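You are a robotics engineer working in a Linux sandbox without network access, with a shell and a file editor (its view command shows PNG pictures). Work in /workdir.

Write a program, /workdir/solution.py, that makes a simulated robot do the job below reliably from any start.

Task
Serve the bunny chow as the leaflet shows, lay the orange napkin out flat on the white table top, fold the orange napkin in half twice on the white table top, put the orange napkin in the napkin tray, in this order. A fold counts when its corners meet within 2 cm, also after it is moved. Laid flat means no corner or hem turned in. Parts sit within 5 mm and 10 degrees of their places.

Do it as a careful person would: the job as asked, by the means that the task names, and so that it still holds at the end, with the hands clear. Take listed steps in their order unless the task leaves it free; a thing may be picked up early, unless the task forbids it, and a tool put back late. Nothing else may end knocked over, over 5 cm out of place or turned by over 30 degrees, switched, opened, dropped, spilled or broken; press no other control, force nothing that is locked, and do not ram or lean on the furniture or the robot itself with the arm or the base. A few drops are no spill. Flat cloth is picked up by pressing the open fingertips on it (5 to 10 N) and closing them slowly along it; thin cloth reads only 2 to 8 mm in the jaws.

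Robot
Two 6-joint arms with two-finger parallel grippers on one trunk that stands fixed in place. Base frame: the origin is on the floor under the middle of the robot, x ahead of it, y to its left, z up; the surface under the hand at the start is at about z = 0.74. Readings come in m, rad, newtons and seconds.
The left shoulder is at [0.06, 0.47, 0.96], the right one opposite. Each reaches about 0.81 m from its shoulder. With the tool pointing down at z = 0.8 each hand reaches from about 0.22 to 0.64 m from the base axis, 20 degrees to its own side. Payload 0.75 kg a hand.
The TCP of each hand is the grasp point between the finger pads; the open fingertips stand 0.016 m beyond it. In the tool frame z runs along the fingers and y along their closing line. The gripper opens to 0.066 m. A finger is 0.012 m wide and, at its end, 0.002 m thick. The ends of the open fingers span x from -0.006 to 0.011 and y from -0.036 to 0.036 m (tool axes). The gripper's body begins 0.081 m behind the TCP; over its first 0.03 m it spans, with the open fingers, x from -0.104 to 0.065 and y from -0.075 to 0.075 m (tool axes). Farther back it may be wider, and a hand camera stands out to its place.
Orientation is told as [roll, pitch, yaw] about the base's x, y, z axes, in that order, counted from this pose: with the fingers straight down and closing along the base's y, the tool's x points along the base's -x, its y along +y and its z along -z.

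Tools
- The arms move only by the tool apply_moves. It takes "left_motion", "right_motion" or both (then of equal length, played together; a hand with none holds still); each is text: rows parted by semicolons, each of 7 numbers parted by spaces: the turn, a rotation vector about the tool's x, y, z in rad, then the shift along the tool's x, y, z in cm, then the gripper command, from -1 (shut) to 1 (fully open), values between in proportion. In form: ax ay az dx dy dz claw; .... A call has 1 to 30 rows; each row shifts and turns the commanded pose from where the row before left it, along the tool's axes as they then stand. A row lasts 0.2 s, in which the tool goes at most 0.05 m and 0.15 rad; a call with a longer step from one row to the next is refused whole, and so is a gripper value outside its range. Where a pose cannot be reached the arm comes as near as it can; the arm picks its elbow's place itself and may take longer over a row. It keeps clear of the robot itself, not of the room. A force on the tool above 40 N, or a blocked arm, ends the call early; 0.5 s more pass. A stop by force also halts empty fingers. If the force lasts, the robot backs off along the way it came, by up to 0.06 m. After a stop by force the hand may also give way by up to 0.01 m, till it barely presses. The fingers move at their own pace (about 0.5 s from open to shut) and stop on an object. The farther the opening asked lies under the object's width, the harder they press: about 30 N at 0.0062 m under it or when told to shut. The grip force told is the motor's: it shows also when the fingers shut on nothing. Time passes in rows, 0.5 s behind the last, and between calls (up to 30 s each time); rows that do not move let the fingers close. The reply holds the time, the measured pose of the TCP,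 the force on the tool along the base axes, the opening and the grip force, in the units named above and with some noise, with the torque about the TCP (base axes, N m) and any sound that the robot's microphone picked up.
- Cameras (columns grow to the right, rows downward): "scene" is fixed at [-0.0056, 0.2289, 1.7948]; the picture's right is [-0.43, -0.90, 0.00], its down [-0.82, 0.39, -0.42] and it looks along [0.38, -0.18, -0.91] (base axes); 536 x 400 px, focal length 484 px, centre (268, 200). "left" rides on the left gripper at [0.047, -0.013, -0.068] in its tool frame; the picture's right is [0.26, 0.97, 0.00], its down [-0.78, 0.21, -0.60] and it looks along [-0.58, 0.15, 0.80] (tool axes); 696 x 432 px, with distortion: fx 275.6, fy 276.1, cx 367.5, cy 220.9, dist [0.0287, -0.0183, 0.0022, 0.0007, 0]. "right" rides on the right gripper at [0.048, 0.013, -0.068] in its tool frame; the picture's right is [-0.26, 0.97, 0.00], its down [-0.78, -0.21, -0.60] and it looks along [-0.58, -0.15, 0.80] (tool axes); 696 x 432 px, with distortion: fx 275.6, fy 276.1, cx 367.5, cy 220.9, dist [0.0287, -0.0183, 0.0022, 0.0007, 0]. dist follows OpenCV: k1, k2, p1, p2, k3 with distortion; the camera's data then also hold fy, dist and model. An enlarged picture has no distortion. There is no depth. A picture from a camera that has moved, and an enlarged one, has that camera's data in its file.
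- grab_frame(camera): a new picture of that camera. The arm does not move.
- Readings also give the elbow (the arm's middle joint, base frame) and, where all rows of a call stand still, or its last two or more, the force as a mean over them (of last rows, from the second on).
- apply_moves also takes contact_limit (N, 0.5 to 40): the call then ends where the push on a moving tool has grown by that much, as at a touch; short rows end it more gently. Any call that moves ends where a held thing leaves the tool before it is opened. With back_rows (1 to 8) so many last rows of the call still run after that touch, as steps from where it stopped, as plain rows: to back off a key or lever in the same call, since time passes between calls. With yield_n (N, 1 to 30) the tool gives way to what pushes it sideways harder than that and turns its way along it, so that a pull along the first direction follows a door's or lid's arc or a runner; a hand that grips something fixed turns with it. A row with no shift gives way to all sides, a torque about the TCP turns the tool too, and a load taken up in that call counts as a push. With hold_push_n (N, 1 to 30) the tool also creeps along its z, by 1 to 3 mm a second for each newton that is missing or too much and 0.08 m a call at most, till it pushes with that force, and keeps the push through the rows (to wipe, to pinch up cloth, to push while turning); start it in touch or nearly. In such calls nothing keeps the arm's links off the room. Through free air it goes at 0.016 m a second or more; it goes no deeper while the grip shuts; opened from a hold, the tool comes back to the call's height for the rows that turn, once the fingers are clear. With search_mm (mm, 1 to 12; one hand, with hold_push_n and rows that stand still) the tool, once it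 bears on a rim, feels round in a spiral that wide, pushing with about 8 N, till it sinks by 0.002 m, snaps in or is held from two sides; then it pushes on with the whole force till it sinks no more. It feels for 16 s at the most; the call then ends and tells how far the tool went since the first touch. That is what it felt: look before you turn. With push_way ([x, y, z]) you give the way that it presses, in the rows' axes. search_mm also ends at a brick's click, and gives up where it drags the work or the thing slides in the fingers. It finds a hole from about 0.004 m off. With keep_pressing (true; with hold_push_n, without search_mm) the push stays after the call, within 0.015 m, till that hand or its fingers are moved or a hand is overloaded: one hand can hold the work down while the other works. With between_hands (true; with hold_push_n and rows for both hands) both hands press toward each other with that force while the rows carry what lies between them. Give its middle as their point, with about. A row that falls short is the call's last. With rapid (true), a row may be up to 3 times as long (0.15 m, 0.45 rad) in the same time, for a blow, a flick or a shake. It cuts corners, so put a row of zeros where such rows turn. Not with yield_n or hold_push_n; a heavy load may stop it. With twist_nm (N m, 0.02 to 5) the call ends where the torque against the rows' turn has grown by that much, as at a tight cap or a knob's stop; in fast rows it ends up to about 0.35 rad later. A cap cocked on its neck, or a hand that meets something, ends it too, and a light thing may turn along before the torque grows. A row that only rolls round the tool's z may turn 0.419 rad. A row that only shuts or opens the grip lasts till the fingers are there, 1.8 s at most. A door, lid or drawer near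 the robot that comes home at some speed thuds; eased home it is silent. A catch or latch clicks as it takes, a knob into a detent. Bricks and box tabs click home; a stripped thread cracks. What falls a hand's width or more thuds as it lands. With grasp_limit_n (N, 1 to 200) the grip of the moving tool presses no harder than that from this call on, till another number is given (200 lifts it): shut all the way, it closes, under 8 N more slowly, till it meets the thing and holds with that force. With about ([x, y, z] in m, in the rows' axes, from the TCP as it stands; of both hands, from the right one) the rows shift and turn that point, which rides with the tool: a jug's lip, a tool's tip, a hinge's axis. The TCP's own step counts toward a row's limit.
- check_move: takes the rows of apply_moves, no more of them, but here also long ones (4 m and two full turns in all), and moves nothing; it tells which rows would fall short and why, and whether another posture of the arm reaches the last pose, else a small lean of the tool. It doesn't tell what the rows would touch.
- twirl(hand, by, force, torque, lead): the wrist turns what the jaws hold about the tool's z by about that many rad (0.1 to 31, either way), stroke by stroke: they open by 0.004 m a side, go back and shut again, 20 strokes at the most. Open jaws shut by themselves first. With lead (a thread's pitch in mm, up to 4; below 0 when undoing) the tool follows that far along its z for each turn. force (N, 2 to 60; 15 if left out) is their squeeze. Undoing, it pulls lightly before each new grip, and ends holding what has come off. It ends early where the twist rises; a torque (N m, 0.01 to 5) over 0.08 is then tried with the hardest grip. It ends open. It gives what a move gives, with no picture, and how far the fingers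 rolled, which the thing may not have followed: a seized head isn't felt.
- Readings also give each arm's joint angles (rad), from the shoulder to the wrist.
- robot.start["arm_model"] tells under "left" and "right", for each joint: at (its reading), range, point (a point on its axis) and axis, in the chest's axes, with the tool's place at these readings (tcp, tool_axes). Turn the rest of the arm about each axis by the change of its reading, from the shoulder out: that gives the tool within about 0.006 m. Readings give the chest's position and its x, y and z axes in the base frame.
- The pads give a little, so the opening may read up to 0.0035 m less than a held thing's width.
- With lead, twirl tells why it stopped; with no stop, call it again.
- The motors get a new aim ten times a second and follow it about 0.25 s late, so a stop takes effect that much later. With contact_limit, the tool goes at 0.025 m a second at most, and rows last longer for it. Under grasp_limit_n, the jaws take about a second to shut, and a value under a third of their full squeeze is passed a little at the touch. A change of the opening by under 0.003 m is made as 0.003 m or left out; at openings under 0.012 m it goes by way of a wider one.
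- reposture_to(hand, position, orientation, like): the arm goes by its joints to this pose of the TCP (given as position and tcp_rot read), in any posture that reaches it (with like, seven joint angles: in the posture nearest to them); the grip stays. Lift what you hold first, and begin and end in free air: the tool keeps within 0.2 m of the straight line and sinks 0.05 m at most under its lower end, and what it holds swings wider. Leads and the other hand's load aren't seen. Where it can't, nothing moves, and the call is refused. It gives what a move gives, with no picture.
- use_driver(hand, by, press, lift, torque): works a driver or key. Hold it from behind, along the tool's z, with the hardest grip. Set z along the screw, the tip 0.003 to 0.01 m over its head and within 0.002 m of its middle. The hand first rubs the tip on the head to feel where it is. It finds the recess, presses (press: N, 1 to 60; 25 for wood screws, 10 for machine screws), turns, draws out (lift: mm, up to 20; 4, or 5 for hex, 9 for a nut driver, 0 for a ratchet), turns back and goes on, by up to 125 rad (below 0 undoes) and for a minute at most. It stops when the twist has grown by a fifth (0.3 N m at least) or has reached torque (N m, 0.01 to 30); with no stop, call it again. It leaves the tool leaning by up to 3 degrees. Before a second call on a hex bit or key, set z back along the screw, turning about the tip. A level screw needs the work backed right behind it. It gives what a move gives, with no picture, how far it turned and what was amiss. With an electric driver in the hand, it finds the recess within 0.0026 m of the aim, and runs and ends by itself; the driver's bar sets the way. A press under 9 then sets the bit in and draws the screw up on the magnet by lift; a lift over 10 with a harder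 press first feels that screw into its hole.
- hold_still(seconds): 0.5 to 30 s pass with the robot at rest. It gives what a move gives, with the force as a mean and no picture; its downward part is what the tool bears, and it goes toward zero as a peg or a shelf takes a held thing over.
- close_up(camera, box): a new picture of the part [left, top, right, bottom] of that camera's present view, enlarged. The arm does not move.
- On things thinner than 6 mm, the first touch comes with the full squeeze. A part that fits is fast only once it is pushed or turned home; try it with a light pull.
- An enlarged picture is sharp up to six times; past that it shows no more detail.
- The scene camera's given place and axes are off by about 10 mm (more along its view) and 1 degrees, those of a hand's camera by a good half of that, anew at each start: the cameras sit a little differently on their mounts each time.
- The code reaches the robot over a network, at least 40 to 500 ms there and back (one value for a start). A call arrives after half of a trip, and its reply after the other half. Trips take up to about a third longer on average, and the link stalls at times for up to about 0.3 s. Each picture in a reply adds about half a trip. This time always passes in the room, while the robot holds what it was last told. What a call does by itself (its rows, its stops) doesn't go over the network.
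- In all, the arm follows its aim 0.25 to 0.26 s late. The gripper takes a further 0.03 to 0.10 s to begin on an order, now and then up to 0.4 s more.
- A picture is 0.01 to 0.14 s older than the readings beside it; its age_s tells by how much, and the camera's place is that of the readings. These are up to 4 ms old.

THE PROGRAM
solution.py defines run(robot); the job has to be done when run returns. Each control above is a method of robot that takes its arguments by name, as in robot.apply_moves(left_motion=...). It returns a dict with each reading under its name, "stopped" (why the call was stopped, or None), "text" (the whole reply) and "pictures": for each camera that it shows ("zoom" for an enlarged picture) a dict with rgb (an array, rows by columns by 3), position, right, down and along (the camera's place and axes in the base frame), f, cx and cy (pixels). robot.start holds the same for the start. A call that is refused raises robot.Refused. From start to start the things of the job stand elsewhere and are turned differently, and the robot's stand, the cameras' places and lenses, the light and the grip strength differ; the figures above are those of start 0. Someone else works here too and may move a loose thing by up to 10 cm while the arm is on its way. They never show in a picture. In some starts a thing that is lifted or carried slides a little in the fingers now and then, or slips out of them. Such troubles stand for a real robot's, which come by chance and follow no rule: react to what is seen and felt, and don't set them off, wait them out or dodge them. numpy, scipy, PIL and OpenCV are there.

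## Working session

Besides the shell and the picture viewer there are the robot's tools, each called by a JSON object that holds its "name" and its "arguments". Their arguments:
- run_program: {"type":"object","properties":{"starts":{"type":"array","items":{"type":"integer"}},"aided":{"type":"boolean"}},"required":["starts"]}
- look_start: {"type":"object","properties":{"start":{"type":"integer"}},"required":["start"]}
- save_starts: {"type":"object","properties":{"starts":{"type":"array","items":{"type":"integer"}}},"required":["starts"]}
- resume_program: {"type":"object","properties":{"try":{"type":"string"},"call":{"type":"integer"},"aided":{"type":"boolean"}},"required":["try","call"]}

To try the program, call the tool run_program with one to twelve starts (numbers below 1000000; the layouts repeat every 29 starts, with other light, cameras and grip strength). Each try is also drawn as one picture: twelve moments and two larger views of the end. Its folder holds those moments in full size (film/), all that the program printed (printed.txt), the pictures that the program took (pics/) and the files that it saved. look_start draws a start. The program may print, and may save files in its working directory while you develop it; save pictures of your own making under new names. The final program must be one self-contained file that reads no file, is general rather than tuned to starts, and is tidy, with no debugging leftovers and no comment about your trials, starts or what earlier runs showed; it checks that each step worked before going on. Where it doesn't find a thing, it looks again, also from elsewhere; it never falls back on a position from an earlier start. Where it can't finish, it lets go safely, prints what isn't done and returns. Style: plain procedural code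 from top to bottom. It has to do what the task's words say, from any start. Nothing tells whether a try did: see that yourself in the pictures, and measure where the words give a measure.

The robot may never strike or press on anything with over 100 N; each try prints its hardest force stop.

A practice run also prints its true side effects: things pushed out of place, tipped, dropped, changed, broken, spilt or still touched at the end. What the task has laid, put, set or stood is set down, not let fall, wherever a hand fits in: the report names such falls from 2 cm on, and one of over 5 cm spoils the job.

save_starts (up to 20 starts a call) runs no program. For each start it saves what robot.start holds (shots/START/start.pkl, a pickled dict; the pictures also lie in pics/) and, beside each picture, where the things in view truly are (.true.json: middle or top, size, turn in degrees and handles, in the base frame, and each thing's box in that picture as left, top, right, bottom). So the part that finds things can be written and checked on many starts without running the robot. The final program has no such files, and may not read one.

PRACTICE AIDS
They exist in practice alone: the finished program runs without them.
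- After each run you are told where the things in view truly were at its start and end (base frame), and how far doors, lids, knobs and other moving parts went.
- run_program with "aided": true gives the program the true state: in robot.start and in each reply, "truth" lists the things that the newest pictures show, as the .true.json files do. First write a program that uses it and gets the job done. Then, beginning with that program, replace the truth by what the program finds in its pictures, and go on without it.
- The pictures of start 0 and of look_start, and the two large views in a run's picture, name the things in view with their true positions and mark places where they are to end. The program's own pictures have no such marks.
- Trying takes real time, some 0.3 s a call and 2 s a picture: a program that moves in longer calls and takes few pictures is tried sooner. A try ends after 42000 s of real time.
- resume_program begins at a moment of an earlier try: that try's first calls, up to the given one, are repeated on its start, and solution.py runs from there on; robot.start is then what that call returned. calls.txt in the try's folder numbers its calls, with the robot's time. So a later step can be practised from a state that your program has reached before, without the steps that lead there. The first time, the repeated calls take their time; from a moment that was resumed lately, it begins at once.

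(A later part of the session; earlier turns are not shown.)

```bash
cd /workdir && cat src/p6_board.py src/p7_napkin.py && cat dev_hooks.py
```

```text
# ---------------------------------------------------------------- making room for the napkin

NAPKIN = 0.298


def napkin_spot():
    """The middle of the place where the napkin is to be spread: before the leaflet, beside the tray."""
    farthest = PLACE["leaflet"][0] if "leaflet" in PLACE else JOB["edge"] + 0.41
    x = min(max(JOB["edge"] + 0.185, 0.42), farthest - 0.185)
    return np.array([max(x, 0.365), min(0.03, outline("tray")[:, 1].min() - 0.19)])


def see_board():
    """Measure the board, looking farther around where it has been moved."""
    hand = nearer_hand(PLACE["board"])
    for distance, reach in ((0.3, 0.04), (0.36, 0.14)):
        view = look_at(hand, PLACE["board"], distance)
        if measure(view, "board", 0.0) or measure(view, "board", reach):
            return True
    return False


def push_poses(hand, sign):
    """Leaning poses with both fingertips at the side of the board from which it is pushed to the left (1) or right (-1)."""
    yaw = PLACE["board"][2]
    push = sign * np.pi / 2 + wrap(yaw - sign * np.pi / 2, np.pi / 2)
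    touch = PLACE["board"][:2] - SIZE["board"][int(abs(np.cos(push - yaw)) < 0.7)] * way(push)
    return unwound(hand, [[*touch, TABLE + 0.007, 0.0, -lean * np.cos(flip), push + flip]
                          for lean in np.arange(0.2, 1.05, 0.1) for flip in (0.0, np.pi)])


def slide_board(target):
    """Push the board, with what is on it, sideways to this point.  True once it is seen there."""
    for _ in range(8):
        if not see_board():
            return False
        ahead, aside = np.clip(target[:2] - PLACE["board"][:2], -0.06, 0.06)
        print('   slide', PLACE['board'], target)  #D
        if abs(aside) < 0.012:
            return True
        sign, plans = np.sign(aside), []
        before = np.array([0, -0.014 * sign, 0, 0, 0, 0])
        after = np.array([np.clip(ahead, -0.2 * abs(aside), 0.2 * abs(aside)), aside, 0, 0, 0, 0])
        for hand in HANDS:
            poses = push_poses(hand, sign)
            cost = (awkwardness(hand, poses, np.full(len(poses), OPENING), ["board", "heap"]) + np.abs(poses[:, 4])
                    + strain(hand, poses + before) + strain(hand, poses + after))
            plans.append((cost.min(), hand, cost.argmin()))
        cost, hand, choice = min(plans)
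        if cost > 100:
            return False
        planned = push_poses(hand, sign)[choice]
        print('   push', hand, planned, cost)  #D
        park(other(hand))
        travel(hand, raised(planned + before, 0.06), OPENING)
        measure(look(hand), "board", 0.14)
        pose = push_poses(hand, sign)[choice]
        if length(pose[:2] - planned[:2]) < 0.015:
            lower({hand: pose + before}, [0.03, 0.012, 0.0])
            creep({hand: pose + after}, pace=0.005)
            glide({hand: [pose + after + before, raised(pose + after + before, 0.07)]}, pace=0.012)
            renew_aim(hand)
            settle("board", PLACE["board"] + after[:3])
    return False


def make_room():
    """Push the board to the right until the napkin has room beside it."""
    excess = outline("board")[:, 1].max() - (JOB["spot"][1] - 0.195)
    return excess < 0.012 or slide_board(PLACE["board"][:2] - [0, excess])


# ---------------------------------------------------------------- seeing the napkin

def cloth_map(views, middle, radius, step):
    """A grid of points on the table, and how much each looks like the napkin; NaN where it is not seen."""
    points = at_height(grid(middle - radius, middle + radius, step), TABLE + 0.002)
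    like = from_above(views, [likeness(view, "cloth") for view in views], points)
    for name in ("board", "tray"):
        like[distance_to(name, points)[0] < 0.004] = 0.0
    return points[..., :2], like


def find_corners(views, middle, radius, step=0.002):
    """Square corners of the cloth that lie flat on the table, as rows of [x, y, the way inward, score]."""
    half = int(0.04 / step)
    points, like = cloth_map(views, middle, radius + half * step, step)
    like, points = np.nan_to_num(like, nan=0.5), points[half:-half, half:-half]
    offsets, angles, scores = grid((-half * step,) * 2, ((half + 0.5) * step,) * 2, step), np.arange(0, 2 * np.pi, 0.08), []
    for angle in angles:
        u, v = offsets @ way(angle - np.pi / 4), offsets @ way(angle + np.pi / 4)
        zones = [(like, (np.minimum(u, v) > 0.001) & (np.maximum(u, v) < 0.009))]
        for across, along in ((u, v), (v, u)):
            zones += [(image, (np.abs(across - side) < 0.002) & (np.abs(along - 0.018) < 0.018)) for image, side in ((like, 0.003), (1 - like, -0.003))]
        scores.append(np.prod([cv2.matchTemplate(image, (zone / zone.sum()).astype(np.float32), cv2.TM_CCORR) for image, zone in zones], 0))
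    best, inward = np.max(scores, 0), angles[np.argmax(scores, 0)]
    peaks = (best == ndimage.maximum_filter(best, half)) & (best > 0.3)
    return np.c_[points[peaks], inward[peaks], best[peaks]][np.argsort(-best[peaks])]


def see_napkin():
    """Look down on the napkin until all of its outline has been seen.  Gives the pictures, or None."""
    for shift in (None, 0.03, -0.04):
        if shift or JOB["cloth"] is None:
            for hand in HANDS:
                travel(hand, overview_poses(hand, (shift or 0.0) * SIDE[hand])[0])
            JOB["cloth"] = find_cloth(overview(HANDS, shift or 0.0), (0.15, -0.4), (0.8, 0.7))
        if JOB["cloth"] is None:
            continue
        middle = (JOB["cloth"].min(0) + JOB["cloth"].max(0)) / 2
        views, targets = [], [middle + [0.06, -0.03], middle + [-0.06, 0.0]]
        while targets and len(views) < 5:
            views.append(look_at("left", targets.pop(), 0.35))
            JOB["cloth"] = find_cloth(views, middle - 0.3, middle + 0.3, 0.002)
            if JOB["cloth"] is not None and not targets:
                around = JOB["cloth"] + 0.012 * unit(JOB["cloth"] - JOB["cloth"].mean(0))
                hidden = np.isnan(from_above(views, [likeness(view, "table") for view in views], at_height(around[None], TABLE))[0])
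                targets = [around[hidden][hidden.sum() // 2]] if hidden.sum() > 2 else []
        if JOB["cloth"] is not None:
            return views
    return None


DIAGONAL = 0.416


def cloth_box():
    """The middle and the turn of the smallest rectangle around the napkin."""
    middle, _, degrees = cv2.minAreaRect((JOB["cloth"] * 1000).astype(np.float32))
    return np.r_[np.array(middle) / 1000, wrap(np.radians(degrees), np.pi / 2)]


def cloth_share():
    """The share of its full area that the napkin covers."""
    return cv2.contourArea((JOB["cloth"] * 1000).astype(np.float32)) / (1000 * NAPKIN) ** 2


def spread_corners(views):
    """The corners of the spread napkin: far left, near left, near right, far right.
    For one that is turned in, the middle of the fold stands in with a score of 0."""
    box = cloth_box()
    found, corners = find_corners(views, box[:2], 0.24), []
    for outward in box[2] + np.pi / 4 + np.arange(4) * np.pi / 2:
        out, aside = own_frame(np.r_[box[:2], outward], JOB["cloth"]).T
        tip = JOB["cloth"][out.argmax()]
        near = found[(length(found[:, :2] - tip) < 0.016) & (np.abs(wrap(found[:, 2] - outward - np.pi)) < 0.5)]
        corners.append(near[0] if len(near) else np.r_[JOB["cloth"][(out - 0.25 * np.abs(aside)).argmax()], outward + np.pi, 0.0])
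    return np.array(corners)


def blunt_corners():
    """Where the napkin's outline juts out, as rows like those of find_corners: a corner may be turned in there."""
    hull = cv2.approxPolyDP(cv2.convexHull((JOB["cloth"] * 1000).astype(np.float32)), 11, True)[:, 0] / 1000
    inward = unit(np.roll(hull, 1, 0) - hull) + unit(np.roll(hull, -1, 0) - hull)
    return np.c_[hull, heading(inward), 0.1 * length(inward)][length(inward) > 0.7]


def corner_pair(views):
    """Two corners that seem to be the ends of the far hem, by hand, or None."""
    if cloth_share() > 0.6:
        return dict(zip(HANDS, spread_corners(views)[[0, 3]]))
    found = find_corners(views, JOB["cloth"].mean(0), 0.24)[:8]
    found = np.vstack([found, *(corner for corner in blunt_corners() if (length(found[:, :2] - corner[:2]) > 0.03).all())])
    print('   found', found.round(2).tolist())  #D
    pairs = [(a[3] + b[3] + 6 * min(length(a[:2] - b[:2]), 0.24) + a[1] - b[1] + 5 * (a[0] + b[0]), i, j)
             for i, a in enumerate(found) for j, b in enumerate(found) if a[1] > b[1] and 0.13 < length(a[:2] - b[:2]) < NAPKIN + 0.02]
    return dict(zip(HANDS, found[list(max(pairs)[1:])])) if pairs else None


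# ---------------------------------------------------------------- handling the napkin

PINCH = 0.036
LEAN = -0.45


def cloth_pose(hand, point, height, yaw, opening=0.0, lean=0.0):
    """The pose nearest to this lean that reaches this point with this yaw, and its cost.  For a pinch, the fingertips are level."""
    angles = combinations(np.arange(-0.9, 0.91, 0.075) if opening < PINCH / 2 else [0.0], np.arange(-0.9, 0.91, 0.075), [yaw])
    poses = unwound(hand, np.c_[np.tile(at_height(point, TABLE + height), (len(angles), 1)), angles])
    cost = awkwardness(hand, poses, np.full(len(poses), opening), ["heap"]) + (angles[:, :2] - [0, lean]) ** 2 @ [4 + 800 * opening, 4]
    return poses[cost.argmin()], cost.min()


def holds(hands):
    return all(gap(hand) > 0.001 for hand in hands)


def pinch(poses, opening=PINCH, force=7.0):
    """Press the open fingertips on the cloth and close them slowly along it.  True if all hands hold it."""
    glide({hand: raised(pose, 0.04) for hand, pose in poses.items()}, pace=0.015, opening=opening, grasp_limit_n=200)
    lower(poses, [0.022, 0.01, 0.003])
    press(poses, force, 0.012)
    print('   touch', [(((where(h) - poses[h]) * 1e3).round(1)[:3], round(push_felt(h), 1)) for h in poses], end='')  #D
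    set_opening(poses, 0.013, int(opening / 0.008) + 1)
    for _ in range(4):
        set_opening(poses, 0.0)
        if all(JOB["reply"][hand + "_grasp_force"] > 15 for hand in poses):
            break
    print(' gap', [gap(h) for h in poses])  #D
    return holds(poses)


def lift_off(hands, height=0.07):
    glide({hand: raised(where(hand), height) for hand in hands}, pace=0.015)
    for hand in hands:
        renew_aim(hand)


def smooth_down(poses, shift=(0.0, 0.0)):
    """Set the pinched cloth down, and stroke the pinch flat with the fingers, which open as the hands go on by this shift."""
    lower(poses, [0.014, 0.003])
    press(poses, 4.0, 0.012)
    steps = np.linspace(0.3, 1, 8)[:, None]
    play({hand: np.r_[ARM[hand]["goal"], 0.0] + steps * np.r_[shift, 0, 0, 0, 0, PINCH + 0.01] for hand in poses})
    lift_off(poses)


def hover(poses):
    """Bring the open hands over these poses; a hand that has none goes out of the way."""
    for hand in HANDS:
        if hand not in poses:
            park(hand)
    for hand in sorted(poses, key=lambda hand: abs(ARM[hand]["goal"][1])):
        travel(hand, raised(backed(poses[hand], 0.06), 0.02), OPENING, skip=["heap"])


def closer_corner(hand, corner):
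    """A corner as this hand's own camera shows it; the corner as given if only cloth is seen there, else None."""
    view = look(hand)
    found = find_corners([view], corner[:2], 0.02)
    if len(found) and found[0, 3] > 0.45 and abs(wrap(found[0, 2] - corner[2])) < 0.5:
        print('   corner', hand, (found[0] - corner).round(3))  #D
        return found[0]
    like = np.nan_to_num(cloth_map([view], corner[:2] + 0.03 * way(corner[2]), 0.01, 0.002)[1], nan=1.0).mean()
    print('   no corner', hand, like, found[:1])  #D
    return corner if like > 0.5 else None


def corner_pose(hand, corner):
    """The pose and cost of a pinch at this corner whose ridge runs about along the hem to the other hand."""
    hem, side = corner[2] + SIDE[hand] * np.pi / 4, corner[2] - SIDE[hand] * np.pi / 4
    plans = []
    for twist in np.arange(-0.6, 0.61, 0.15):
        inset = np.array([0.013, 0.005]) + PINCH / 2 * np.abs([np.sin(twist), np.cos(twist)])
        pose, cost = cloth_pose(hand, corner[:2] + inset @ way(np.array([hem, side])), 0.0, hem + twist, PINCH, LEAN)
        plans.append((pose, cost + 4 * abs(twist)))
    return min(plans, key=lambda plan: plan[1])


def slide(route, opening=0.0):
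    """Press the fingertips on the cloth at the first of these poses and slide it along the table through the others."""
    hover(route[0])
    glide({hand: raised(pose, 0.04) for hand, pose in route[0].items()}, pace=0.015, opening=opening)
    lower(route[0], [0.022, 0.012, 0.004])
    for poses in route[1:]:
        press(poses, 4.0, 0.012)
        glide({hand: raised(pose, 0.003) for hand, pose in poses.items()}, pace=0.01, fine=True)
    lift_off(route[0])


def stroke(start, shift):
    """Draw this point of the cloth along the table, with the hand that reaches it best."""
    plans = []
    for hand in HANDS:
        yaw = bearing(hand, start + shift / 2)
        (first, first_cost), (last, last_cost) = (cloth_pose(hand, point, 0.0, yaw) for point in (start, start + shift))
        plans.append((first_cost + last_cost, hand, first, last))
    cost, hand, first, last = min(plans, key=lambda plan: plan[0])
    print('   stroke', hand, round(cost, 1), first[:2], shift)  #D
    if cost < 100:
        slide([{hand: first}, {hand: last}])


def outward_stroke(hand, corner, inward, pull):
    """The first and last pose of a fingertip that draws this corner outward, from as near to it as the hand reaches."""
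    plans = []
    for inset, twist in combinations([0.016, 0.04, 0.07, 0.1], [-0.8, 0.0, 0.8]):
        last, cost = cloth_pose(hand, corner + (inset - pull) * inward, 0.0, bearing(hand, corner) + twist)
        first = last + np.r_[pull * inward, 0, 0, 0, 0]
        plans.append((cost + strain(hand, first) + 150 * inset, first, last))
    print('   pull', hand, round(min(p[0] for p in plans), 1), round(pull, 3))  #D
    return min(plans, key=lambda plan: plan[0])[1:]


def tighten(corners):
    """Draw the ridges out of the spread napkin: two fingertips pull the ends of its slacker diagonal apart."""
    ends = min(corners[[0, 2]], corners[[1, 3]], key=lambda ends: length(ends[0, :2] - ends[1, :2]) - 0.012 * (ends[:, 3].min() == 0))
    across = ends[1, :2] - ends[0, :2]
    pull = np.clip((DIAGONAL - length(across)) / 2 + 0.004, 0.006, 0.028)
    strokes = {hand: outward_stroke(hand, end[:2], SIDE[hand] * unit(across), pull) for hand, end in zip(HANDS, ends)}
    slide([{hand: strokes[hand][step] for hand in HANDS} for step in (0, 1)])


def pair_poses(place, span, ahead, height, opening=0.0):
    """Both hands, leaning outward, at the ends of a line that runs across this place, so far ahead of it."""
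    return {hand: cloth_pose(hand, laid([ahead, SIDE[hand] * span / 2], place), height, place[2] - SIDE[hand] * np.pi / 2, opening, LEAN)[0]
            for hand in HANDS}


def glide_pair(route, pace=0.015):
    glide({hand: [poses[hand] for poses in route] for hand in HANDS}, pace)


def hands_span():
    return length(where("left")[:2] - where("right")[:2])


def stretch(place, span, ahead, height):
    """Part the hands until the cloth between them holds them back.  Gives the span at which it is just taut."""
    for span in np.arange(span + 0.01, 0.33, 0.01):
        creep(pair_poses(place, span, ahead, height))
        if span - hands_span() > 0.004 or not holds(HANDS):
            break
    return hands_span() - 0.004


def hang_and_lay():
    """Lift the napkin by the two corners in hand, let it hang free and draw it down onto its place."""
    place, span = np.r_[JOB["spot"], 0.0], min(0.22, hands_span())
    glide_pair([{hand: raised(where(hand), 0.04) for hand in HANDS}, pair_poses(place, span, -0.11, 0.31)], 0.02)
    span = stretch(place, span, -0.11, 0.31)
    print('   span', span, [gap(h) for h in HANDS]); nap()  #D
    glide_pair([pair_poses(place, span, ahead, height)
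                for ahead, height in ((-0.163, 0.29), (-0.078, 0.188), (0.022, 0.104), (0.128, 0.05))], 0.02)
    glide_pair([pair_poses(place, span, 0.122, 0.02)], 0.01)
    nap()  #D
    smooth_down(pair_poses(place, span, 0.122, 0.0, PINCH / 3), (0.023, 0.0))
    JOB["cloth"] = JOB["spot"] + circle(0.1)


def take_corners(corners):
    """Pinch these corners, each with its hand.  True if both are held."""
    hover({hand: corner_pose(hand, corners[hand])[0] for hand in HANDS})
    seen = {hand: closer_corner(hand, corners[hand]) for hand in HANDS}
    if any(corner is None for corner in seen.values()):
        return False
    poses = {hand: corner_pose(hand, seen[hand])[0] for hand in HANDS}
    print('   take', poses)  #D
    if pinch(poses):
        return True
    smooth_down(poses)
    return False


def lay_flat():
    """Spread the napkin on its place.  Gives its corners once it is seen to lie flat, else None."""
    pulls = lifts = 0
    while lifts < 4:
        views = see_napkin()
        if views is None:
            return None
        corners, share = spread_corners(views), cloth_share()
        slack = DIAGONAL - length(corners[:2, :2] - corners[2:, :2]).min()
        nap('LAY share %.3f slack %.0f %s' % (share, slack * 1e3, corners[:, 3].round(2))); topmap('lay', views, cloth_box()[:2], marks=corners[:, :2])  #D
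        if corners[:, 3].min() > 0 and share > 0.935 - 0.007 * pulls and slack < 0.01 + 0.002 * pulls:
            return corners
        if share > 0.8 and pulls < 4:
            pulls += 1
            tighten(corners)
            continue
        pair, pulls, lifts = corner_pair(views), 0, lifts + 1
        if pair is None:
            return None
        print('   pair', [pair[h].round(3) for h in HANDS])  #D
        hand = max(HANDS, key=lambda hand: corner_pose(hand, pair[hand])[1])
        if corner_pose(hand, pair[hand])[1] > 3:
            start = pair[hand][:2] + 0.02 * way(pair[hand][2])
            stroke(start, np.clip(JOB["spot"] + [0.05, SIDE[hand] * 0.12] - start, -0.08, 0.08))
        elif take_corners(pair):
            hang_and_lay()
    return None


# ---- development hooks
import pickle as _pk, time as _time, copy as _copy, os as _os
np.set_printoptions(precision=4, suppress=True, linewidth=170)
_LOG = []
_DEV = dict(calls=0, n=0, truth={})
_mv = make_view
def make_view(hand, picture):
    v = _mv(hand, picture)
    _LOG.append(dict(hand=hand, picture=picture, reply={k: x for k, x in JOB['reply'].items() if k != 'pictures'}, arm=_copy.deepcopy(ARM), place=_copy.deepcopy(PLACE), level=dict(LEVEL), tag=JOB.get('tag'), truth=_copy.deepcopy(_DEV['truth']), call=_DEV['calls']))
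    v['n'] = len(_LOG) - 1
    return v
class _Proxy:
    def __init__(s, r):
        s.r = r; s.start = r.start; s.Refused = r.Refused; s.note(r.start)
    def note(s, reply):
        for t in reply.get('truth', []): _DEV['truth'][t['name']] = t
    def __getattr__(s, k):
        f = getattr(s.r, k)
        def g(**a):
            r = f(**a); _DEV['calls'] += 1; s.note(r)
            if k == 'apply_moves' and (r['stopped'] or any(' hand' in q for q in r)): print('   [%d] stop:' % _DEV['calls'], (r['stopped'] or '')[11:70], [(q[:5], r[q][7:80]) for q in r if ' hand out' in q])
            return r
        return g
_begin = begin
def begin(robot):
    _begin(_Proxy(robot))
def truth(name):
    for k, t in _DEV['truth'].items():
        if name in k and 'centre' in t: return t
def checkpoint(tag):
    print('checkpoint', tag, 'call', _DEV['calls'], 'time', JOB['reply']['time'])
    _pk.dump(dict(arm=ARM, place=PLACE, level=LEVEL, dev=_DEV, job={k: v for k, v in JOB.items() if k != 'robot'}), open('ck_%s.pkl' % tag, 'wb'))
def restore(robot, run, tag):
    d = _pk.load(open('/workdir/runs/%s/ck_%s.pkl' % (run, tag), 'rb'))
    ARM.update(d['arm']); [a.setdefault('trail', TRAIL.copy()) for a in ARM.values()]; PLACE.update(d['place']); LEVEL.update(d.get('level', {})); JOB.update(d['job']); _DEV.update(d['dev']); JOB['robot'] = _Proxy(robot)
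def dump():
    _pk.dump(dict(log=_LOG, jl=_JL, arm=ARM, place=PLACE, start=JOB['robot'].start, job={k: v for k, v in JOB.items() if k not in ('robot', 'reply')}), open('log.pkl', 'wb'))
def st(tag='', hands=HANDS):
    r = JOB['reply']
    print(tag, 't', r['time'], *['%s %s F%s gap %.4f g%.0f' % (h[0], where(h).round(4), r[h + '_wrist_force'], gap(h), r[h + '_grasp_force']) for h in hands])
def snap(name, cam='scene', at=None, rad=0.3):
    r = JOB['robot']
    if cam == 'scene' and at is not None:
        if 'scene' not in _DEV: _DEV['scene'] = {k: v for k, v in r.grab_frame(camera='scene')['pictures']['scene'].items() if k != 'rgb'}
        p = _DEV['scene']; l = (np.asarray(at) - p['position']) @ camera_axes(p); u, v = l[:2] / l[2] * p['f'] + [p['cx'], p['cy']]; s = rad * p['f'] / l[2]
        p = r.close_up(camera='scene', box=[int(max(0, u - s * 1.34)), int(max(0, v - s)), int(min(536, u + s * 1.34)), int(min(400, v + s))])['pictures']['zoom']
    elif cam == 'scene': p = r.grab_frame(camera=cam)['pictures'][cam]
    else: p = r.grab_frame(camera=cam)['pictures'][cam]; make_view(cam, p)
    _DEV['n'] += 1
    cv2.imwrite('x%02d_%s.png' % (_DEV['n'], name), p['rgb'][..., ::-1])
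def nap(tag=''):
    n = truth('orange napkin'); C = np.array(n['own_corners'])
    print(tag, 'nap', n['own_corners'], n['lies_open'], n['top_z'], np.round([np.linalg.norm(C[a] - C[(a + 1) % 4]) for a in range(4)], 3), {k: v for k, v in n.items() if k not in ('own_corners', 'lies_open', 'top_z', 'box', 'name', 'corners', 'centre')}); return C
def topmap(name, views, c, rad=.22, marks=()):
    pts = at_height(grid(np.asarray(c[:2]) - rad, np.asarray(c[:2]) + rad, rad / 320), TABLE)
    im = np.dstack([from_above(views, [np.where(v['free'], v['rgb'][..., k] / v['white'][k] * 200, np.nan).astype(np.float32) for v in views], pts) for k in (2, 1, 0)])
    im = np.ascontiguousarray(np.clip(np.nan_to_num(im), 0, 255).astype(np.uint8)[::-1, ::-1])
    px = lambda p: (int((c[1] + rad - p[1]) * 320 / rad), int((c[0] + rad - p[0]) * 320 / rad))
    for x in np.arange(0, .9, .1):
        for y in np.arange(-.7, .8, .1): cv2.drawMarker(im, px((x, y)), (255, 0, 0), 0, 7)
    cv2.putText(im, '%.2f %.2f' % tuple(c[:2]), (500, 630), 0, .6, (255, 0, 0), 2)
    t = truth('orange napkin')
    for i, p in enumerate(t['own_corners'] if t else []): cv2.circle(im, px(p), 3, (0, 255, 0), -1); cv2.putText(im, str(i), px(p), 0, .6, (0, 160, 0), 2)
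    for p in marks: cv2.circle(im, px(p), 5, (255, 0, 255), 1)
    _DEV['n'] += 1; cv2.imwrite('x%02d_%s.png' % (_DEV['n'], name), im)
_NM={'loaf':'curry','plug':'plug','spoon':'spoon','chutney':'chutney','carrot':'carrot','raita':'raita'}
def seat_truth(n):
    b,t=truth('board'),truth(_NM[n]);B=np.r_[b['centre'][:2],np.radians(b['yaw'])]
    print('   TRUE',n,((own_frame(B,np.array(t['centre']))-SEATS[n][:2])*1e3).round(1),'yaw',round(np.degrees(wrap(np.radians(t['yaw'])-B[2],PERIOD.get(n,1e-9)))),'tilt',t['tilt'],t['foot_top_z'])
_JL = []
_play0 = play
def play(paths, **o):
    q0 = {h: (inverse(h, *ARM[h]['aim']), read_joints(h)) for h in paths}
    cm = {h: joints_for(h, np.asarray(p)[:, :6]) + ARM[h]['lead'] for h, p in paths.items()}
    r = _play0(paths, **o)
    for h in paths: _JL.append(dict(hand=h, c0=q0[h][0], q0=q0[h][1], cmd=cm[h], q=read_joints(h), ok=r, o=o, call=_DEV['calls'], tag=JOB.get('tag'), F=JOB['reply'][h + '_wrist_force'], gap=gap(h)))
    return r
import builtins as _b
def say(*a): _b.print(*a); print(*a)
def print(*a, **k):
    with open('dev.txt', 'a') as f: _b.print(*a, **k, file=f)
def aim_truth(view, name, hold):
    t = truth(_NM[name]); tip, tool = view['tool']; mid = tip + tool @ (hold[0] + hold[1] @ [0, 0, SIZE[name][3] / 2])
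    base = truth('curry') if name == 'plug' else truth('board'); est = PLACE['loaf' if name == 'plug' else 'board']
    if t and base: print('   EST-TRUE held', ((mid - t['centre']) * 1e3).round(1), 'base', ((est[:2] - base['centre'][:2]) * 1e3).round(1), 'yaw %.0f' % np.degrees(where(view['hand'])[5]))
```

```bash
cd /workdir && cat src/p2_sight.py
```

```text
# ---------------------------------------------------------------- pictures

def camera_axes(picture):
    u, _, v = np.linalg.svd(np.array([picture["right"], picture["down"], picture["along"]], float).T)
    return u @ v


def camera_at(hand, tcp, axes, fault):
    """Place and axes of a hand's camera when its tool is here."""
    offset, mounted = ARM[hand]["mount"]
    return tcp + axes @ (offset + fault[9:12]), axes @ spin(fault[12:15]) @ mounted


def project(view, points):
    local = (points - view["eye"]) @ view["axes"]
    return local[..., :2] / np.maximum(local[..., 2:], 1e-4) * view["focal"] + view["centre"]


def sample(image, pixels, outside=np.nan):
    pixels = np.clip(pixels, -9, 9999).astype(np.float32)
    return cv2.remap(image, pixels[..., 0], pixels[..., 1], cv2.INTER_LINEAR, borderValue=(outside,) * 3)


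def finger_points(opening, sign, back):
    """The four corners of a finger's cross-section, so far behind its end (tool frame)."""
    inner, outer = opening / 2 + 0.092 * back, opening / 2 + 0.0017 + 0.407 * back
    near, far, z = 0.0085 + 0.204 * back, -0.0014 - 0.352 * back, TIP[2] - back
    return np.array([[near, sign * outer, z], [near, sign * inner, z], [far, sign * inner, z], [far, sign * outer, z]])


def place_view(view):
    """Work out where a picture was taken from, and which part of it the fingers leave free."""
    hand, fault = view["hand"], ARM[view["hand"]]["fault"]
    tcp, axes = true_tool(hand, view["joints"], fault)
    view["eye"], view["axes"] = camera_at(hand, tcp, axes, fault)
    view["tool"] = (tcp + axes @ TIP, axes)
    free = view["inside"].copy()
    for sign in (-1, 1):
        wedge = np.vstack([finger_points(view["gap"], sign, back) for back in (0.0, 0.07)])
        root = np.vstack([finger_points(view["gap"], sign, back) for back in (0.033, 0.07)])
        root = np.vstack([root, finger_points(view["gap"] + 0.03, sign, 0.047), finger_points(view["gap"] + 0.05, sign, 0.06)])
        for points in (wedge, root):
            outline = cv2.convexHull(np.clip(project(view, tcp + points @ axes.T), -3000, 3000).astype(np.int32))
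            cv2.fillConvexPoly(free, outline, 0)
    view["free"] = cv2.erode(free, np.ones((7, 7), np.uint8)) > 0
    return view


def table_colour(rgb, cast):
    """The colour of the white table in this picture; cast is its hue, if that is known."""
    pixels = cv2.blur(rgb, (5, 5))[::4, ::4].reshape(-1, 3) + 1.0
    if cast is not None:
        grey = np.ptp(np.log(pixels / cast), axis=1) < 0.07
        grey &= pixels[:, 1] > 0.5 * cast[1]
        if grey.mean() < 0.1:
            return cast
        pixels = pixels[grey]
    colour = np.median(pixels[pixels[:, 2] >= np.percentile(pixels[:, 2], 75)], 0)
    return colour if cast is None else cast / cast[1] * colour[1]


def make_view(hand, picture):
    """A hand camera's picture, freed of distortion and measured against the table's colour.
    'tone' holds brightness, redness and yellowness as differences, 'hue' as log ratios."""
    focal = np.array([picture["f"], picture.get("fy", picture["f"])], float)
    centre = np.array([picture["cx"], picture["cy"]], float)
    matrix = np.array([[focal[0], 0, centre[0]], [0, focal[1], centre[1]], [0, 0, 1]])
    dist = np.array(picture.get("dist", np.zeros(5)), float)
    rgb = cv2.undistort(picture["rgb"], matrix, dist)
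    inside = (cv2.undistort(np.full(rgb.shape[:2], 255, np.uint8), matrix, dist) == 255).astype(np.uint8)
    white = table_colour(rgb, ARM[hand]["white"])
    level = (cv2.GaussianBlur(rgb.astype(np.float32), (0, 0), 0.7) / white).astype(np.float32)
    mix = np.array([[0, 1, 0], [1, -1, 0], [0, 1, -1]], np.float32)
    offset, mounted = ARM[hand]["mount"]
    axes = camera_axes(picture) @ mounted.T
    return place_view(dict(hand=hand, rgb=rgb, inside=inside, focal=focal, centre=centre, gap=gap(hand), white=white,
                           tone=cv2.transform(level, mix), hue=cv2.transform(np.log(level + 0.045), mix),
                           joints=inverse(hand, picture["position"] - axes @ offset, axes)))


def look(hand):
    """A picture taken once the hand has come to rest."""
    tcp, axes = read_tool(hand, JOB["reply"])
    last = tcp + axes @ ARM[hand]["mount"][0]
    for _ in range(4):
        picture = JOB["robot"].grab_frame(camera=hand)["pictures"][hand]
        moved, last = length(last - picture["position"]), np.array(picture["position"])
        if moved < 0.0007:
            break
    return make_view(hand, picture)


def shown(view, points):
    """The share of these points that lie in the free part of the picture."""
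    return float(sample(view["free"].astype(np.float32), project(view, points)[None], 0.0).mean())


def between(value, low, high, soft):
    return np.clip(np.minimum(value - low, high - value) / soft + 0.5, 0, 1)


def likeness(view, stuff):
    """From 0 to 1: how much each pixel looks like this stuff; NaN where the fingers are."""
    light, red, yellow = np.moveaxis(view["hue"], -1, 0)
    if stuff == "table":
        like = between(np.hypot(red, yellow), -1, 0.055, 0.04) * between(light, -0.9, 9, 0.3)
    elif stuff == "dark wood":
        like = between(red, 0.07, 0.36, 0.06) * between(yellow - red, -0.25, 0.03, 0.06) * between(light, -9, -0.35, 0.2)
    elif stuff == "pale wood":
        like = between(red, 0.09, 0.29, 0.05) * between(yellow - red, 0.07, 0.33, 0.06) * between(light, -1.1, 9, 0.2)
    elif stuff == "bread":
        like = between(red, 0.012, 0.1, 0.025) * between(yellow, 0.075, 0.25, 0.04) * between(light, -0.7, 9, 0.2)
    elif stuff == "orange":
        like = between(red, 0.28, 9, 0.1) * between(yellow, 0.3, 9, 0.1) * between(light, -1.3, 9, 0.2)
    elif stuff == "cloth":
        near = cv2.dilate(((red > 0.33) & (yellow > 0.2) & (light > -1.9)).astype(np.uint8), np.ones((15, 15), np.uint8))
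        like = near * between(red, 0.12, 9, 0.1) * between(yellow, 0.06, 9, 0.04)
    elif stuff == "cloth on wood":
        like = cv2.morphologyEx(between(red, 0.39, 9, 0.08), cv2.MORPH_CLOSE, np.ones((17, 17), np.uint8))
    elif stuff == "chutney":
        like = between(red, 0.15, 9, 0.1) * between(red - yellow, 0.1, 9, 0.1) * between(light, -9, -0.9, 0.3)
    else:
        like = between(red, -0.09, -0.008, 0.016) * between(yellow, 0.04, 0.2, 0.03) * between(light, -0.7, 9, 0.2)
    return np.where(view["free"], like, np.nan).astype(np.float32)


def grid(low, high, step):
    """Points of a level grid: rows run along x, columns along y."""
    return np.stack(np.meshgrid(*(np.arange(a, b, step) for a, b in zip(low, high)), indexing="ij"), -1)


def from_above(views, images, points):
    """The mean of what the pictures show at these points; NaN where none shows them."""
    total = weight = 0.0
    for view, image in zip(views, images):
        seen = sample(image, project(view, points))
        steep = (unit(view["eye"] - points)[..., 2] ** 4) * ~np.isnan(seen) * ~behind_leaflet(view["eye"], points)
        total, weight = total + np.nan_to_num(seen) * steep, weight + steep
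    return np.where(weight > 0.02, total / np.maximum(weight, 1e-9), np.nan).astype(np.float32)


# ---------------------------------------------------------------- the things' shapes

def rounded(half_x, half_y, radius, centre=(0.0, 0.0)):
    """A rectangle with round corners, anticlockwise; a circle where all three sizes agree."""
    angles = (np.arange(4)[:, None] + np.linspace(0, 1, 11)) * np.pi / 2
    corners = np.array([[1, 1], [-1, 1], [-1, -1], [1, -1]]) * [half_x - radius, half_y - radius]
    points = (corners[:, None] + radius * way(angles)).reshape(-1, 2) + centre
    return points[length(points - np.roll(points, 1, 0)) > 1e-6]


def circle(radius, centre=(0.0, 0.0)):
    return rounded(radius, radius, radius, centre)


def edge_points(loop, contrast, step):
    """Rows of [point, direction, contrast] along a closed anticlockwise loop in space.
    The contrast weighs how brightness, redness and yellowness differ inside from outside; NaN is any way."""
    ends = np.vstack([loop, loop[:1]])
    run = np.r_[0, np.cumsum(length(np.diff(ends, axis=0)))]
    along = np.arange(step / 2, run[-1], step)
    piece = np.searchsorted(run, along) - 1
    direction = unit(ends[piece + 1] - ends[piece])
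    points = ends[piece] + direction * (along - run[piece])[:, None]
    return np.c_[points, direction, np.tile(contrast, (len(along), 1))]


def as_seen(eye, points, z=0.0):
    """Where these points appear on the level z."""
    return eye[:2] + (points[:, :2] - eye[:2]) * ((eye[2] - z) / np.maximum(eye[2] - points[:, 2:3], 1e-3))


def silhouette(eye, *rings):
    """The outline of the convex body spanned by these (loop, height) rings."""
    points = np.vstack([at_height(loop, z) for loop, z in rings])
    return points[cv2.convexHull(as_seen(eye, points).astype(np.float32), returnPoints=False)[:, 0]]


def depth_in(loop, points):
    """How far these level points lie inside a loop; below 0 outside."""
    loop = (np.asarray(loop)[:, :2] * 1000).astype(np.float32)
    return np.array([cv2.pointPolygonTest(loop, (1000.0 * x, 1000.0 * y), True) for x, y in points]) / 1000


BOARD_TOP = 0.016
SPOON_SLOT = np.array([(-0.0177, -0.063), (0.0515, -0.063), (0.0515, -0.0726), (0.097, -0.0726),
                       (0.097, -0.0394), (0.0515, -0.0394), (0.0515, -0.049), (-0.0177, -0.049)])
# The leaflet's steps in their order: each part's place on the board and the height of its underside.
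SEATS = {"loaf": (-0.064, 0.0, 0.009), "plug": (-0.064, 0.0, 0.06), "chutney": (0.076, 0.05, 0.009),
         "carrot": (0.012, 0.05, 0.009), "raita": (0.044, -0.004, 0.009), "spoon": (0.0397, -0.056, 0.009)}
DISHES = ("chutney", "carrot", "raita")
# Half length, half width, corner radius and height.
SIZE = {"board": (0.112, 0.083, 0.01, BOARD_TOP), "tray": (0.1025, 0.1025, 0.012, 0.028),
        "loaf": (0.029, 0.038, 0.004, 0.06), "plug": (0.02, 0.028, 0.005, 0.024),
        "spoon": (0.0555, 0.015, 0.012, 0.012), "heap": (0.07, 0.07, 0.07, 0.06),
        **{dish: (0.0222, 0.0222, 0.0222, 0.032) for dish in DISHES}}
FOOTPRINT = {name: rounded(*size[:3]) for name, size in SIZE.items()}
PERIOD = {"board": np.pi, "tray": np.pi / 2, "loaf": np.pi, "plug": np.pi, "spoon": 2 * np.pi}
CAVITY = rounded(0.022, 0.03, 0.0001)
HANDLE = np.array([(-0.0555, -1.0), (-0.02, -1.0), (0.018, -0.8), (0.018, 0.8), (-0.02, 1.0), (-0.0555, 1.0)])
BOWL = circle(1.0) * [0.0205, 0.015]
# Convex bodies, each as (loop, height) rings.
BODIES = {"board": [[(FOOTPRINT["board"], 0.0), (FOOTPRINT["board"], BOARD_TOP)]],
          "tray": [[(FOOTPRINT["tray"] * 0.976, 0.001), (FOOTPRINT["tray"], 0.026)]],
          "loaf": [[(FOOTPRINT["loaf"], 0.0), (FOOTPRINT["loaf"], 0.06)]],
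          "plug": [[(rounded(0.02 - inset, 0.028 - inset, 0.005 - inset), z)
                    for inset, z in ((0.002, 0.001), (0.0, 0.005), (0.0, 0.019), (0.002, 0.023))]],
          "spoon": [[(HANDLE * [1, 0.0058 * np.sin(a)], 0.006 - 0.0058 * np.cos(a)) for a in np.arange(1, 6) * np.pi / 6],
                    [(BOWL * 0.75 + [0.035, 0], 0.001), (BOWL + [0.035, 0], 0.009)]],
          **{dish: [[(circle(0.019), 0.0), (FOOTPRINT[dish], 0.031)]] for dish in DISHES}}
ANY_WAY = (np.nan,) * 3
FILLING = {"chutney": (-2.5, 3, 0), "carrot": (-1, 5, 0), "raita": (2, -4, 6)}


def edges_of(name, eye, bread=ANY_WAY):
    """The edges of a thing that show from this eye, in the thing's frame (origin under its middle)."""
    outlines = [silhouette(eye, *rings) for rings in BODIES[name]]
    if name == "board":
        hollows = [rounded(0.0302, 0.0392, 0.0001, SEATS["loaf"][:2]), SPOON_SLOT] + [circle(0.0202, SEATS[d][:2]) for d in DISHES]
        return np.vstack([edge_points(outlines[0], (-4, 0, 0), 0.004)]
                         + [edge_points(at_height(loop, BOARD_TOP), (-10, 0, 0), 0.004) for loop in hollows])
    if name == "tray":
        return edge_points(outlines[0], (0, 0, 7), 0.005)
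    if name == "loaf":
        return np.vstack([edge_points(outlines[0], bread, 0.003), edge_points(at_height(CAVITY, 0.06), (-3, 2, 0), 0.002)])
    if name == "plug":
        return edge_points(outlines[0], bread, 0.002)
    if name == "spoon":
        rows = [edge_points(loop, (0, 2, 6), 0.002) for loop in outlines]
        return np.vstack([mine[depth_in(as_seen(eye, theirs), as_seen(eye, mine)) < -0.001] for mine, theirs in zip(rows, outlines[::-1])])
    mouth = at_height(circle(0.0194), 0.0315)
    filling = edge_points(at_height(circle(0.0184), 0.023), FILLING[name], 0.002)
    rim = at_height(circle(0.0225), 0.0315) if name == "carrot" else at_height(circle(0.021), 0.0325)
    return np.vstack([filling[depth_in(as_seen(eye, mouth), as_seen(eye, filling)) > 0.001],
                      edge_points(mouth, (-5, 0, 0), 0.002), edge_points(rim, (4, 0, 0), 0.002)])


# ---------------------------------------------------------------- fitting shapes to pictures

def find_edges(view, tone, points, directions, contrasts, reach):
    """Search across each expected edge.  Gives the pixel found, the edge's normal and its strength."""
    pixels = project(view, points)
    along = unit(project(view, points + 0.001 * directions) - pixels)
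    normal = np.c_[-along[:, 1], along[:, 0]]
    steps = np.arange(-reach - 1.5, reach + 1.6, 0.5)
    probes = pixels[:, None] + normal[:, None] * steps[:, None]
    profile = sum(sample(tone, probes + side * along[:, None]) for side in (-1.2, 0.0, 1.2)) / 3
    drop, steps = profile[:, :-4] - profile[:, 4:], steps[2:-2]
    drop = np.where(np.isnan(contrasts[:, :1]), length(drop * [3, 5, 7]), (drop * contrasts[:, None]).sum(-1))
    visible = ~np.isnan(drop[:, len(steps) // 2])
    drop = np.nan_to_num(drop)
    peak = (drop[:, 1:-1] >= drop[:, :-2]) & (drop[:, 1:-1] >= drop[:, 2:])
    best = (peak * np.sqrt(np.clip(drop[:, 1:-1], 0, 2)) * (1 - 0.5 * (steps[1:-1] / reach) ** 2)).argmax(1) + 1
    before, top, after = (drop[np.arange(len(best)), best + k] for k in (-1, 0, 1))
    offset = steps[best] + np.clip(0.25 * (before - after) / np.minimum(before - 2 * top + after, -1e-6), -0.5, 0.5)
    strength = np.where((top > 0.25) & (top >= before) & (top >= after), np.minimum(top, 1.0), 0.0)
    return pixels + normal * offset[:, None], normal, strength * visible, visible


def fit_shape(view, shape, origin, axes, spread, reaches=(8, 4, 2, 2), free=None):
    """Shift and turn a shape (a function of the eye, giving edge rows) onto a picture.
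    The spread says how far it may go along and about its own axes.  Gives its origin and axes,
    the share of its visible edges that were met, their number, and the fit's information."""
    tone = np.where((view["free"] if free is None else free)[..., None], view["tone"], np.nan).astype(np.float32)
    prior, moved = np.diag(1 / np.square(spread)), np.zeros(6)
    for reach in reaches:
        edges = shape(axes.T @ (view["eye"] - origin))
        found, normal, strength, visible = find_edges(view, tone, origin + edges[:, :3] @ axes.T,
                                                    edges[:, 3:6] @ axes.T, edges[:, 6:], reach)
        for _ in range(4):
            points = origin + edges[:, :3] @ axes.T
            local = (points - view["eye"]) @ view["axes"]
            depth = np.maximum(local[:, 2:], 0.01)
            pull = normal * view["focal"] / depth
            pull = np.c_[pull, -(pull * local[:, :2] / depth).sum(1)] @ view["axes"].T @ axes
            jacobian = np.c_[pull, np.cross(edges[:, :3], pull)]
            miss = ((found - project(view, points)) * normal).sum(1) * visible
            scale = max(0.5, reach / 4)
            weight = strength / (1 + (miss / scale) ** 2) / scale ** 2 / 4
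            information = jacobian.T @ (jacobian * weight[:, None])
            step = np.linalg.solve(information + prior, jacobian.T @ (weight * miss) - prior @ moved)
            origin, axes, moved = origin + axes @ step[:3], axes @ spin(step[3:]), moved + step
    met = int(((strength > 0) & (np.abs(miss) < 1.0)).sum())
    return dict(origin=origin, axes=axes, share=met / max(visible.sum(), 1), met=met, information=information)


def fit_thing(view, name, origin, axes, spread, **options):
    bread = (0, 0, 10) if origin[2] < TABLE + 0.005 else (8, 0, 0) if origin[2] > TABLE + 0.04 else ANY_WAY
    return fit_shape(view, lambda eye: edges_of(name, eye, bread), origin, axes, spread, **options)


def lying_at(place):
    return at_height(place, TABLE), turn(2, place[2])


def laid(loop, place):
    """A loop, given in a thing's frame, on the table's plan."""
    return place[:2] + np.asarray(loop) @ turn(2, place[2])[:2, :2].T


def outline(name):
    return at_height(laid(FOOTPRINT[name], PLACE[name]), TABLE)


def place_of(fit):
    return np.r_[fit["origin"][:2], heading(fit["axes"][:, 0])]


# For each thing, its patch of colour: stuff, height, loops, the stuff around it (or any other) and that margin's width.
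PATCH = {"board": ("dark wood", BOARD_TOP, [FOOTPRINT["board"]], "table", 0.025),
         "tray": ("pale wood", 0.02, [FOOTPRINT["tray"]], "table", 0.025),
         "loaf": ("orange", 0.058, [CAVITY * 0.95], "bread", 0.007),
         "plug": ("bread", 0.018, [FOOTPRINT["plug"]], None, 0.016),
         "spoon": ("pale wood", 0.007, [HANDLE * [1, 0.0055], BOWL + [0.035, 0]], None, 0.01),
         "chutney": ("chutney", 0.027, [circle(0.017)], None, 0.014),
         "carrot": ("orange", 0.027, [circle(0.017)], None, 0.014),
         "raita": ("raita", 0.027, [circle(0.017)], None, 0.014)}


def spot(views, name, low, high, level=0.0, avoid=()):
    """The place in this area where the pictures look most like the thing, and a score up to 1."""
    stuff, z, loops, around, width = PATCH[name]
    step = 0.004 if name in ("board", "tray") else 0.002
    half = int((length(FOOTPRINT[name]).max() + width) / step) + 1
    points = at_height(grid(np.asarray(low) - half * step, np.asarray(high) + half * step, step), TABLE + level + z)
    inner = from_above(views, [likeness(view, stuff) for view in views], points)
    outer = from_above(views, [likeness(view, around) for view in views], points) if around else 1 - inner
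    inner, outer = np.nan_to_num(inner, nan=0.3), np.nan_to_num(outer, nan=0.5)
    middles = points[half:-half, half:-half]
    allowed = np.all([distance_to(thing, middles)[0] > 0.008 for thing in avoid], axis=0)
    best = (np.r_[np.add(low, high) / 2, 0.0], 0.0)
    for yaw in np.arange(0, PERIOD.get(name, 0.1), 0.1):
        mask = np.zeros((2 * half + 1,) * 2, np.uint8)
        for loop in loops:
            cv2.fillConvexPoly(mask, np.round((laid(loop, np.r_[0, 0, yaw])[:, ::-1] / step + half) * 16).astype(np.int32), 1, shift=4)
        away = cv2.distanceTransform(1 - mask, cv2.DIST_L2, 3) * step
        score = allowed * 1.0
        for image, kernel in ((inner, mask), (outer, (away > step) & (away < width))):
            score = score * cv2.matchTemplate(image, (kernel / kernel.sum()).astype(np.float32), cv2.TM_CCORR)
        if score.max() > best[1]:
            best = (np.r_[middles[np.unravel_index(score.argmax(), score.shape)][:2], yaw], float(score.max()))
    return best


def without(view, bodies):
    """The free part of a picture, less these (name, origin, axes) bodies."""
    free = view["free"].astype(np.uint8)
    for name, origin, axes in bodies:
        for rings in BODIES[name]:
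            points = origin + np.vstack([at_height(loop, z) for loop, z in rings]) @ axes.T
            outline = cv2.convexHull(np.clip(project(view, points), -3000, 3000).astype(np.int32))
            cv2.fillConvexPoly(free, outline, 0)
            cv2.polylines(free, [outline], True, 0, 9)
    return free > 0


def body_of(name):
    origin, axes = lying_at(PLACE[name])
    return name, origin + [0, 0, LEVEL.get(name, 0.0)], axes


def measure(view, name, reach, held=(), tilt=0.008):
    """Find a thing within this reach of its last place and fit its edges.  Gives the fit, if it is sound."""
    places, level = [PLACE[name]], LEVEL.get(name, 0.0)
    if reach:
        others = [thing for thing in PLACE if thing in PATCH and thing != name and name != "board" and not (level and thing in ("board", "loaf"))]
        guess, score = spot([view], name, PLACE[name][:2] - reach, PLACE[name][:2] + reach, level, others)
        guess[2] = PLACE[name][2] + wrap(guess[2] - PLACE[name][2], PERIOD.get(name, 1e-9))
        places += [guess] * (score > 0.2)
    on_top = [body_of(part) for part in on_board() if name == "board" or (name, part) == ("loaf", "plug")]
    free = without(view, [*held, *on_top])
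    spread = [0.01, 0.01, 0.002 + tilt / 30, tilt, tilt, 0.1 if name in PERIOD else 0.001]
    fit = max((fit_thing(view, name, at_height(place, TABLE + level), turn(2, place[2]), spread, reaches=(14, 8, 4, 2, 2), free=free)
               for place in places), key=lambda fit: fit["met"])
    if fit["share"] < 0.5 or fit["met"] * fit["share"] < (30 if name in ("board", "tray") else 18):
        return None
    settle(name, place_of(fit))
    return fit


def on_board():
    return [part for part in LEVEL if LEVEL[part] > 0]


def settle(name, place):
    """Note a thing's place; the parts on the board go with the board."""
    place = np.r_[place[:2], PLACE[name][2] + wrap(place[2] - PLACE[name][2])]
    if name == "board":
        for part in on_board():
            PLACE[part] = np.r_[laid(own_frame(PLACE[name], PLACE[part]), place), PLACE[part][2] + place[2] - PLACE[name][2]]
    PLACE[name] = place


def own_frame(place, points):
    return (points[..., :2] - place[:2]) @ turn(2, place[2])[:2, :2]


def distance_to(name, points):
    """How far these points lie beside a thing, and how far above it."""
    half_x, half_y, radius, height = SIZE[name]
    beyond = np.abs(own_frame(PLACE[name], points)) - [half_x - radius, half_y - radius]
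    beside = length(np.maximum(beyond, 0)) + np.minimum(beyond.max(-1), 0) - radius
    return beside, points[..., 2] - TABLE - LEVEL.get(name, 0.0) - height


# The leaflet leans back from its lower edge, whose middle and direction are its place.
LEAFLET_HALF, LEAFLET_HEIGHT, LEAFLET_SLOPE = 0.21, 0.265, 0.45


def before_leaflet(points):
    return LEAFLET_SLOPE * (points[..., 2] - TABLE) - own_frame(PLACE["leaflet"], points)[..., 0]


def behind_leaflet(eye, points):
    if "leaflet" not in PLACE:
        return np.zeros(points.shape[:-1], bool)
    ahead, beyond = before_leaflet(eye), np.minimum(before_leaflet(points), 0)
    crossing = eye + (points - eye) * (ahead / (ahead - beyond + 1e-9))[..., None]
    return (beyond < 0) & (np.abs(own_frame(PLACE["leaflet"], crossing)[..., 1]) < LEAFLET_HALF + 0.015)


def find_leaflet(views):
    """Its lower edge shows as the nearest thin dark line of its length on the table."""
    step, best = 0.0015, (0.0, None)
    points = at_height(grid((0.42, -0.7), (0.85, 0.6), step), TABLE + 0.002)
    valleys = []
    for view in views:
        light = cv2.GaussianBlur(sample(np.where(view["free"], view["hue"][..., 0], np.nan), project(view, points)), (5, 3), 0)
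        beside = np.minimum(light[:-6], light[6:])
        valleys.append((beside - light[3:-3]) * (beside > -0.6))
    valleys, points = np.array(valleys), points[3:-3]
    seen = (~np.isnan(valleys)).sum(0)
    line_like = np.nan_to_num(np.clip(valleys / 0.08, -0.3, 1)).sum(0) / np.maximum(seen, 1)
    line_like = ndimage.maximum_filter1d(line_like, 3, axis=0).astype(np.float32)
    span = int(2 * LEAFLET_HALF / step)
    for yaw in np.arange(-0.3, 0.3, 0.008):
        shear = np.array([[1, 0, 0], [-np.tan(yaw), 1, np.tan(yaw) * points.shape[1] / 2]])
        straight = cv2.warpAffine(line_like, shear, line_like.shape[::-1], flags=cv2.WARP_INVERSE_MAP | cv2.INTER_LINEAR)
        score = cv2.blur(straight, (span, 1), borderType=cv2.BORDER_CONSTANT)
        score = score - 0.5 * (cv2.blur(straight, (span + 80, 1), borderType=cv2.BORDER_CONSTANT) * (span + 80) - score * span) / 80
        row, column = np.unravel_index(score.argmax(), score.shape)
        if score.max() > best[0]:
            x, y = points[row, column, :2]
            best = (float(score.max()), np.array([x - np.tan(yaw) * (column - points.shape[1] / 2) * step - 0.003, y, yaw]))
    return best[1], best[0]
```

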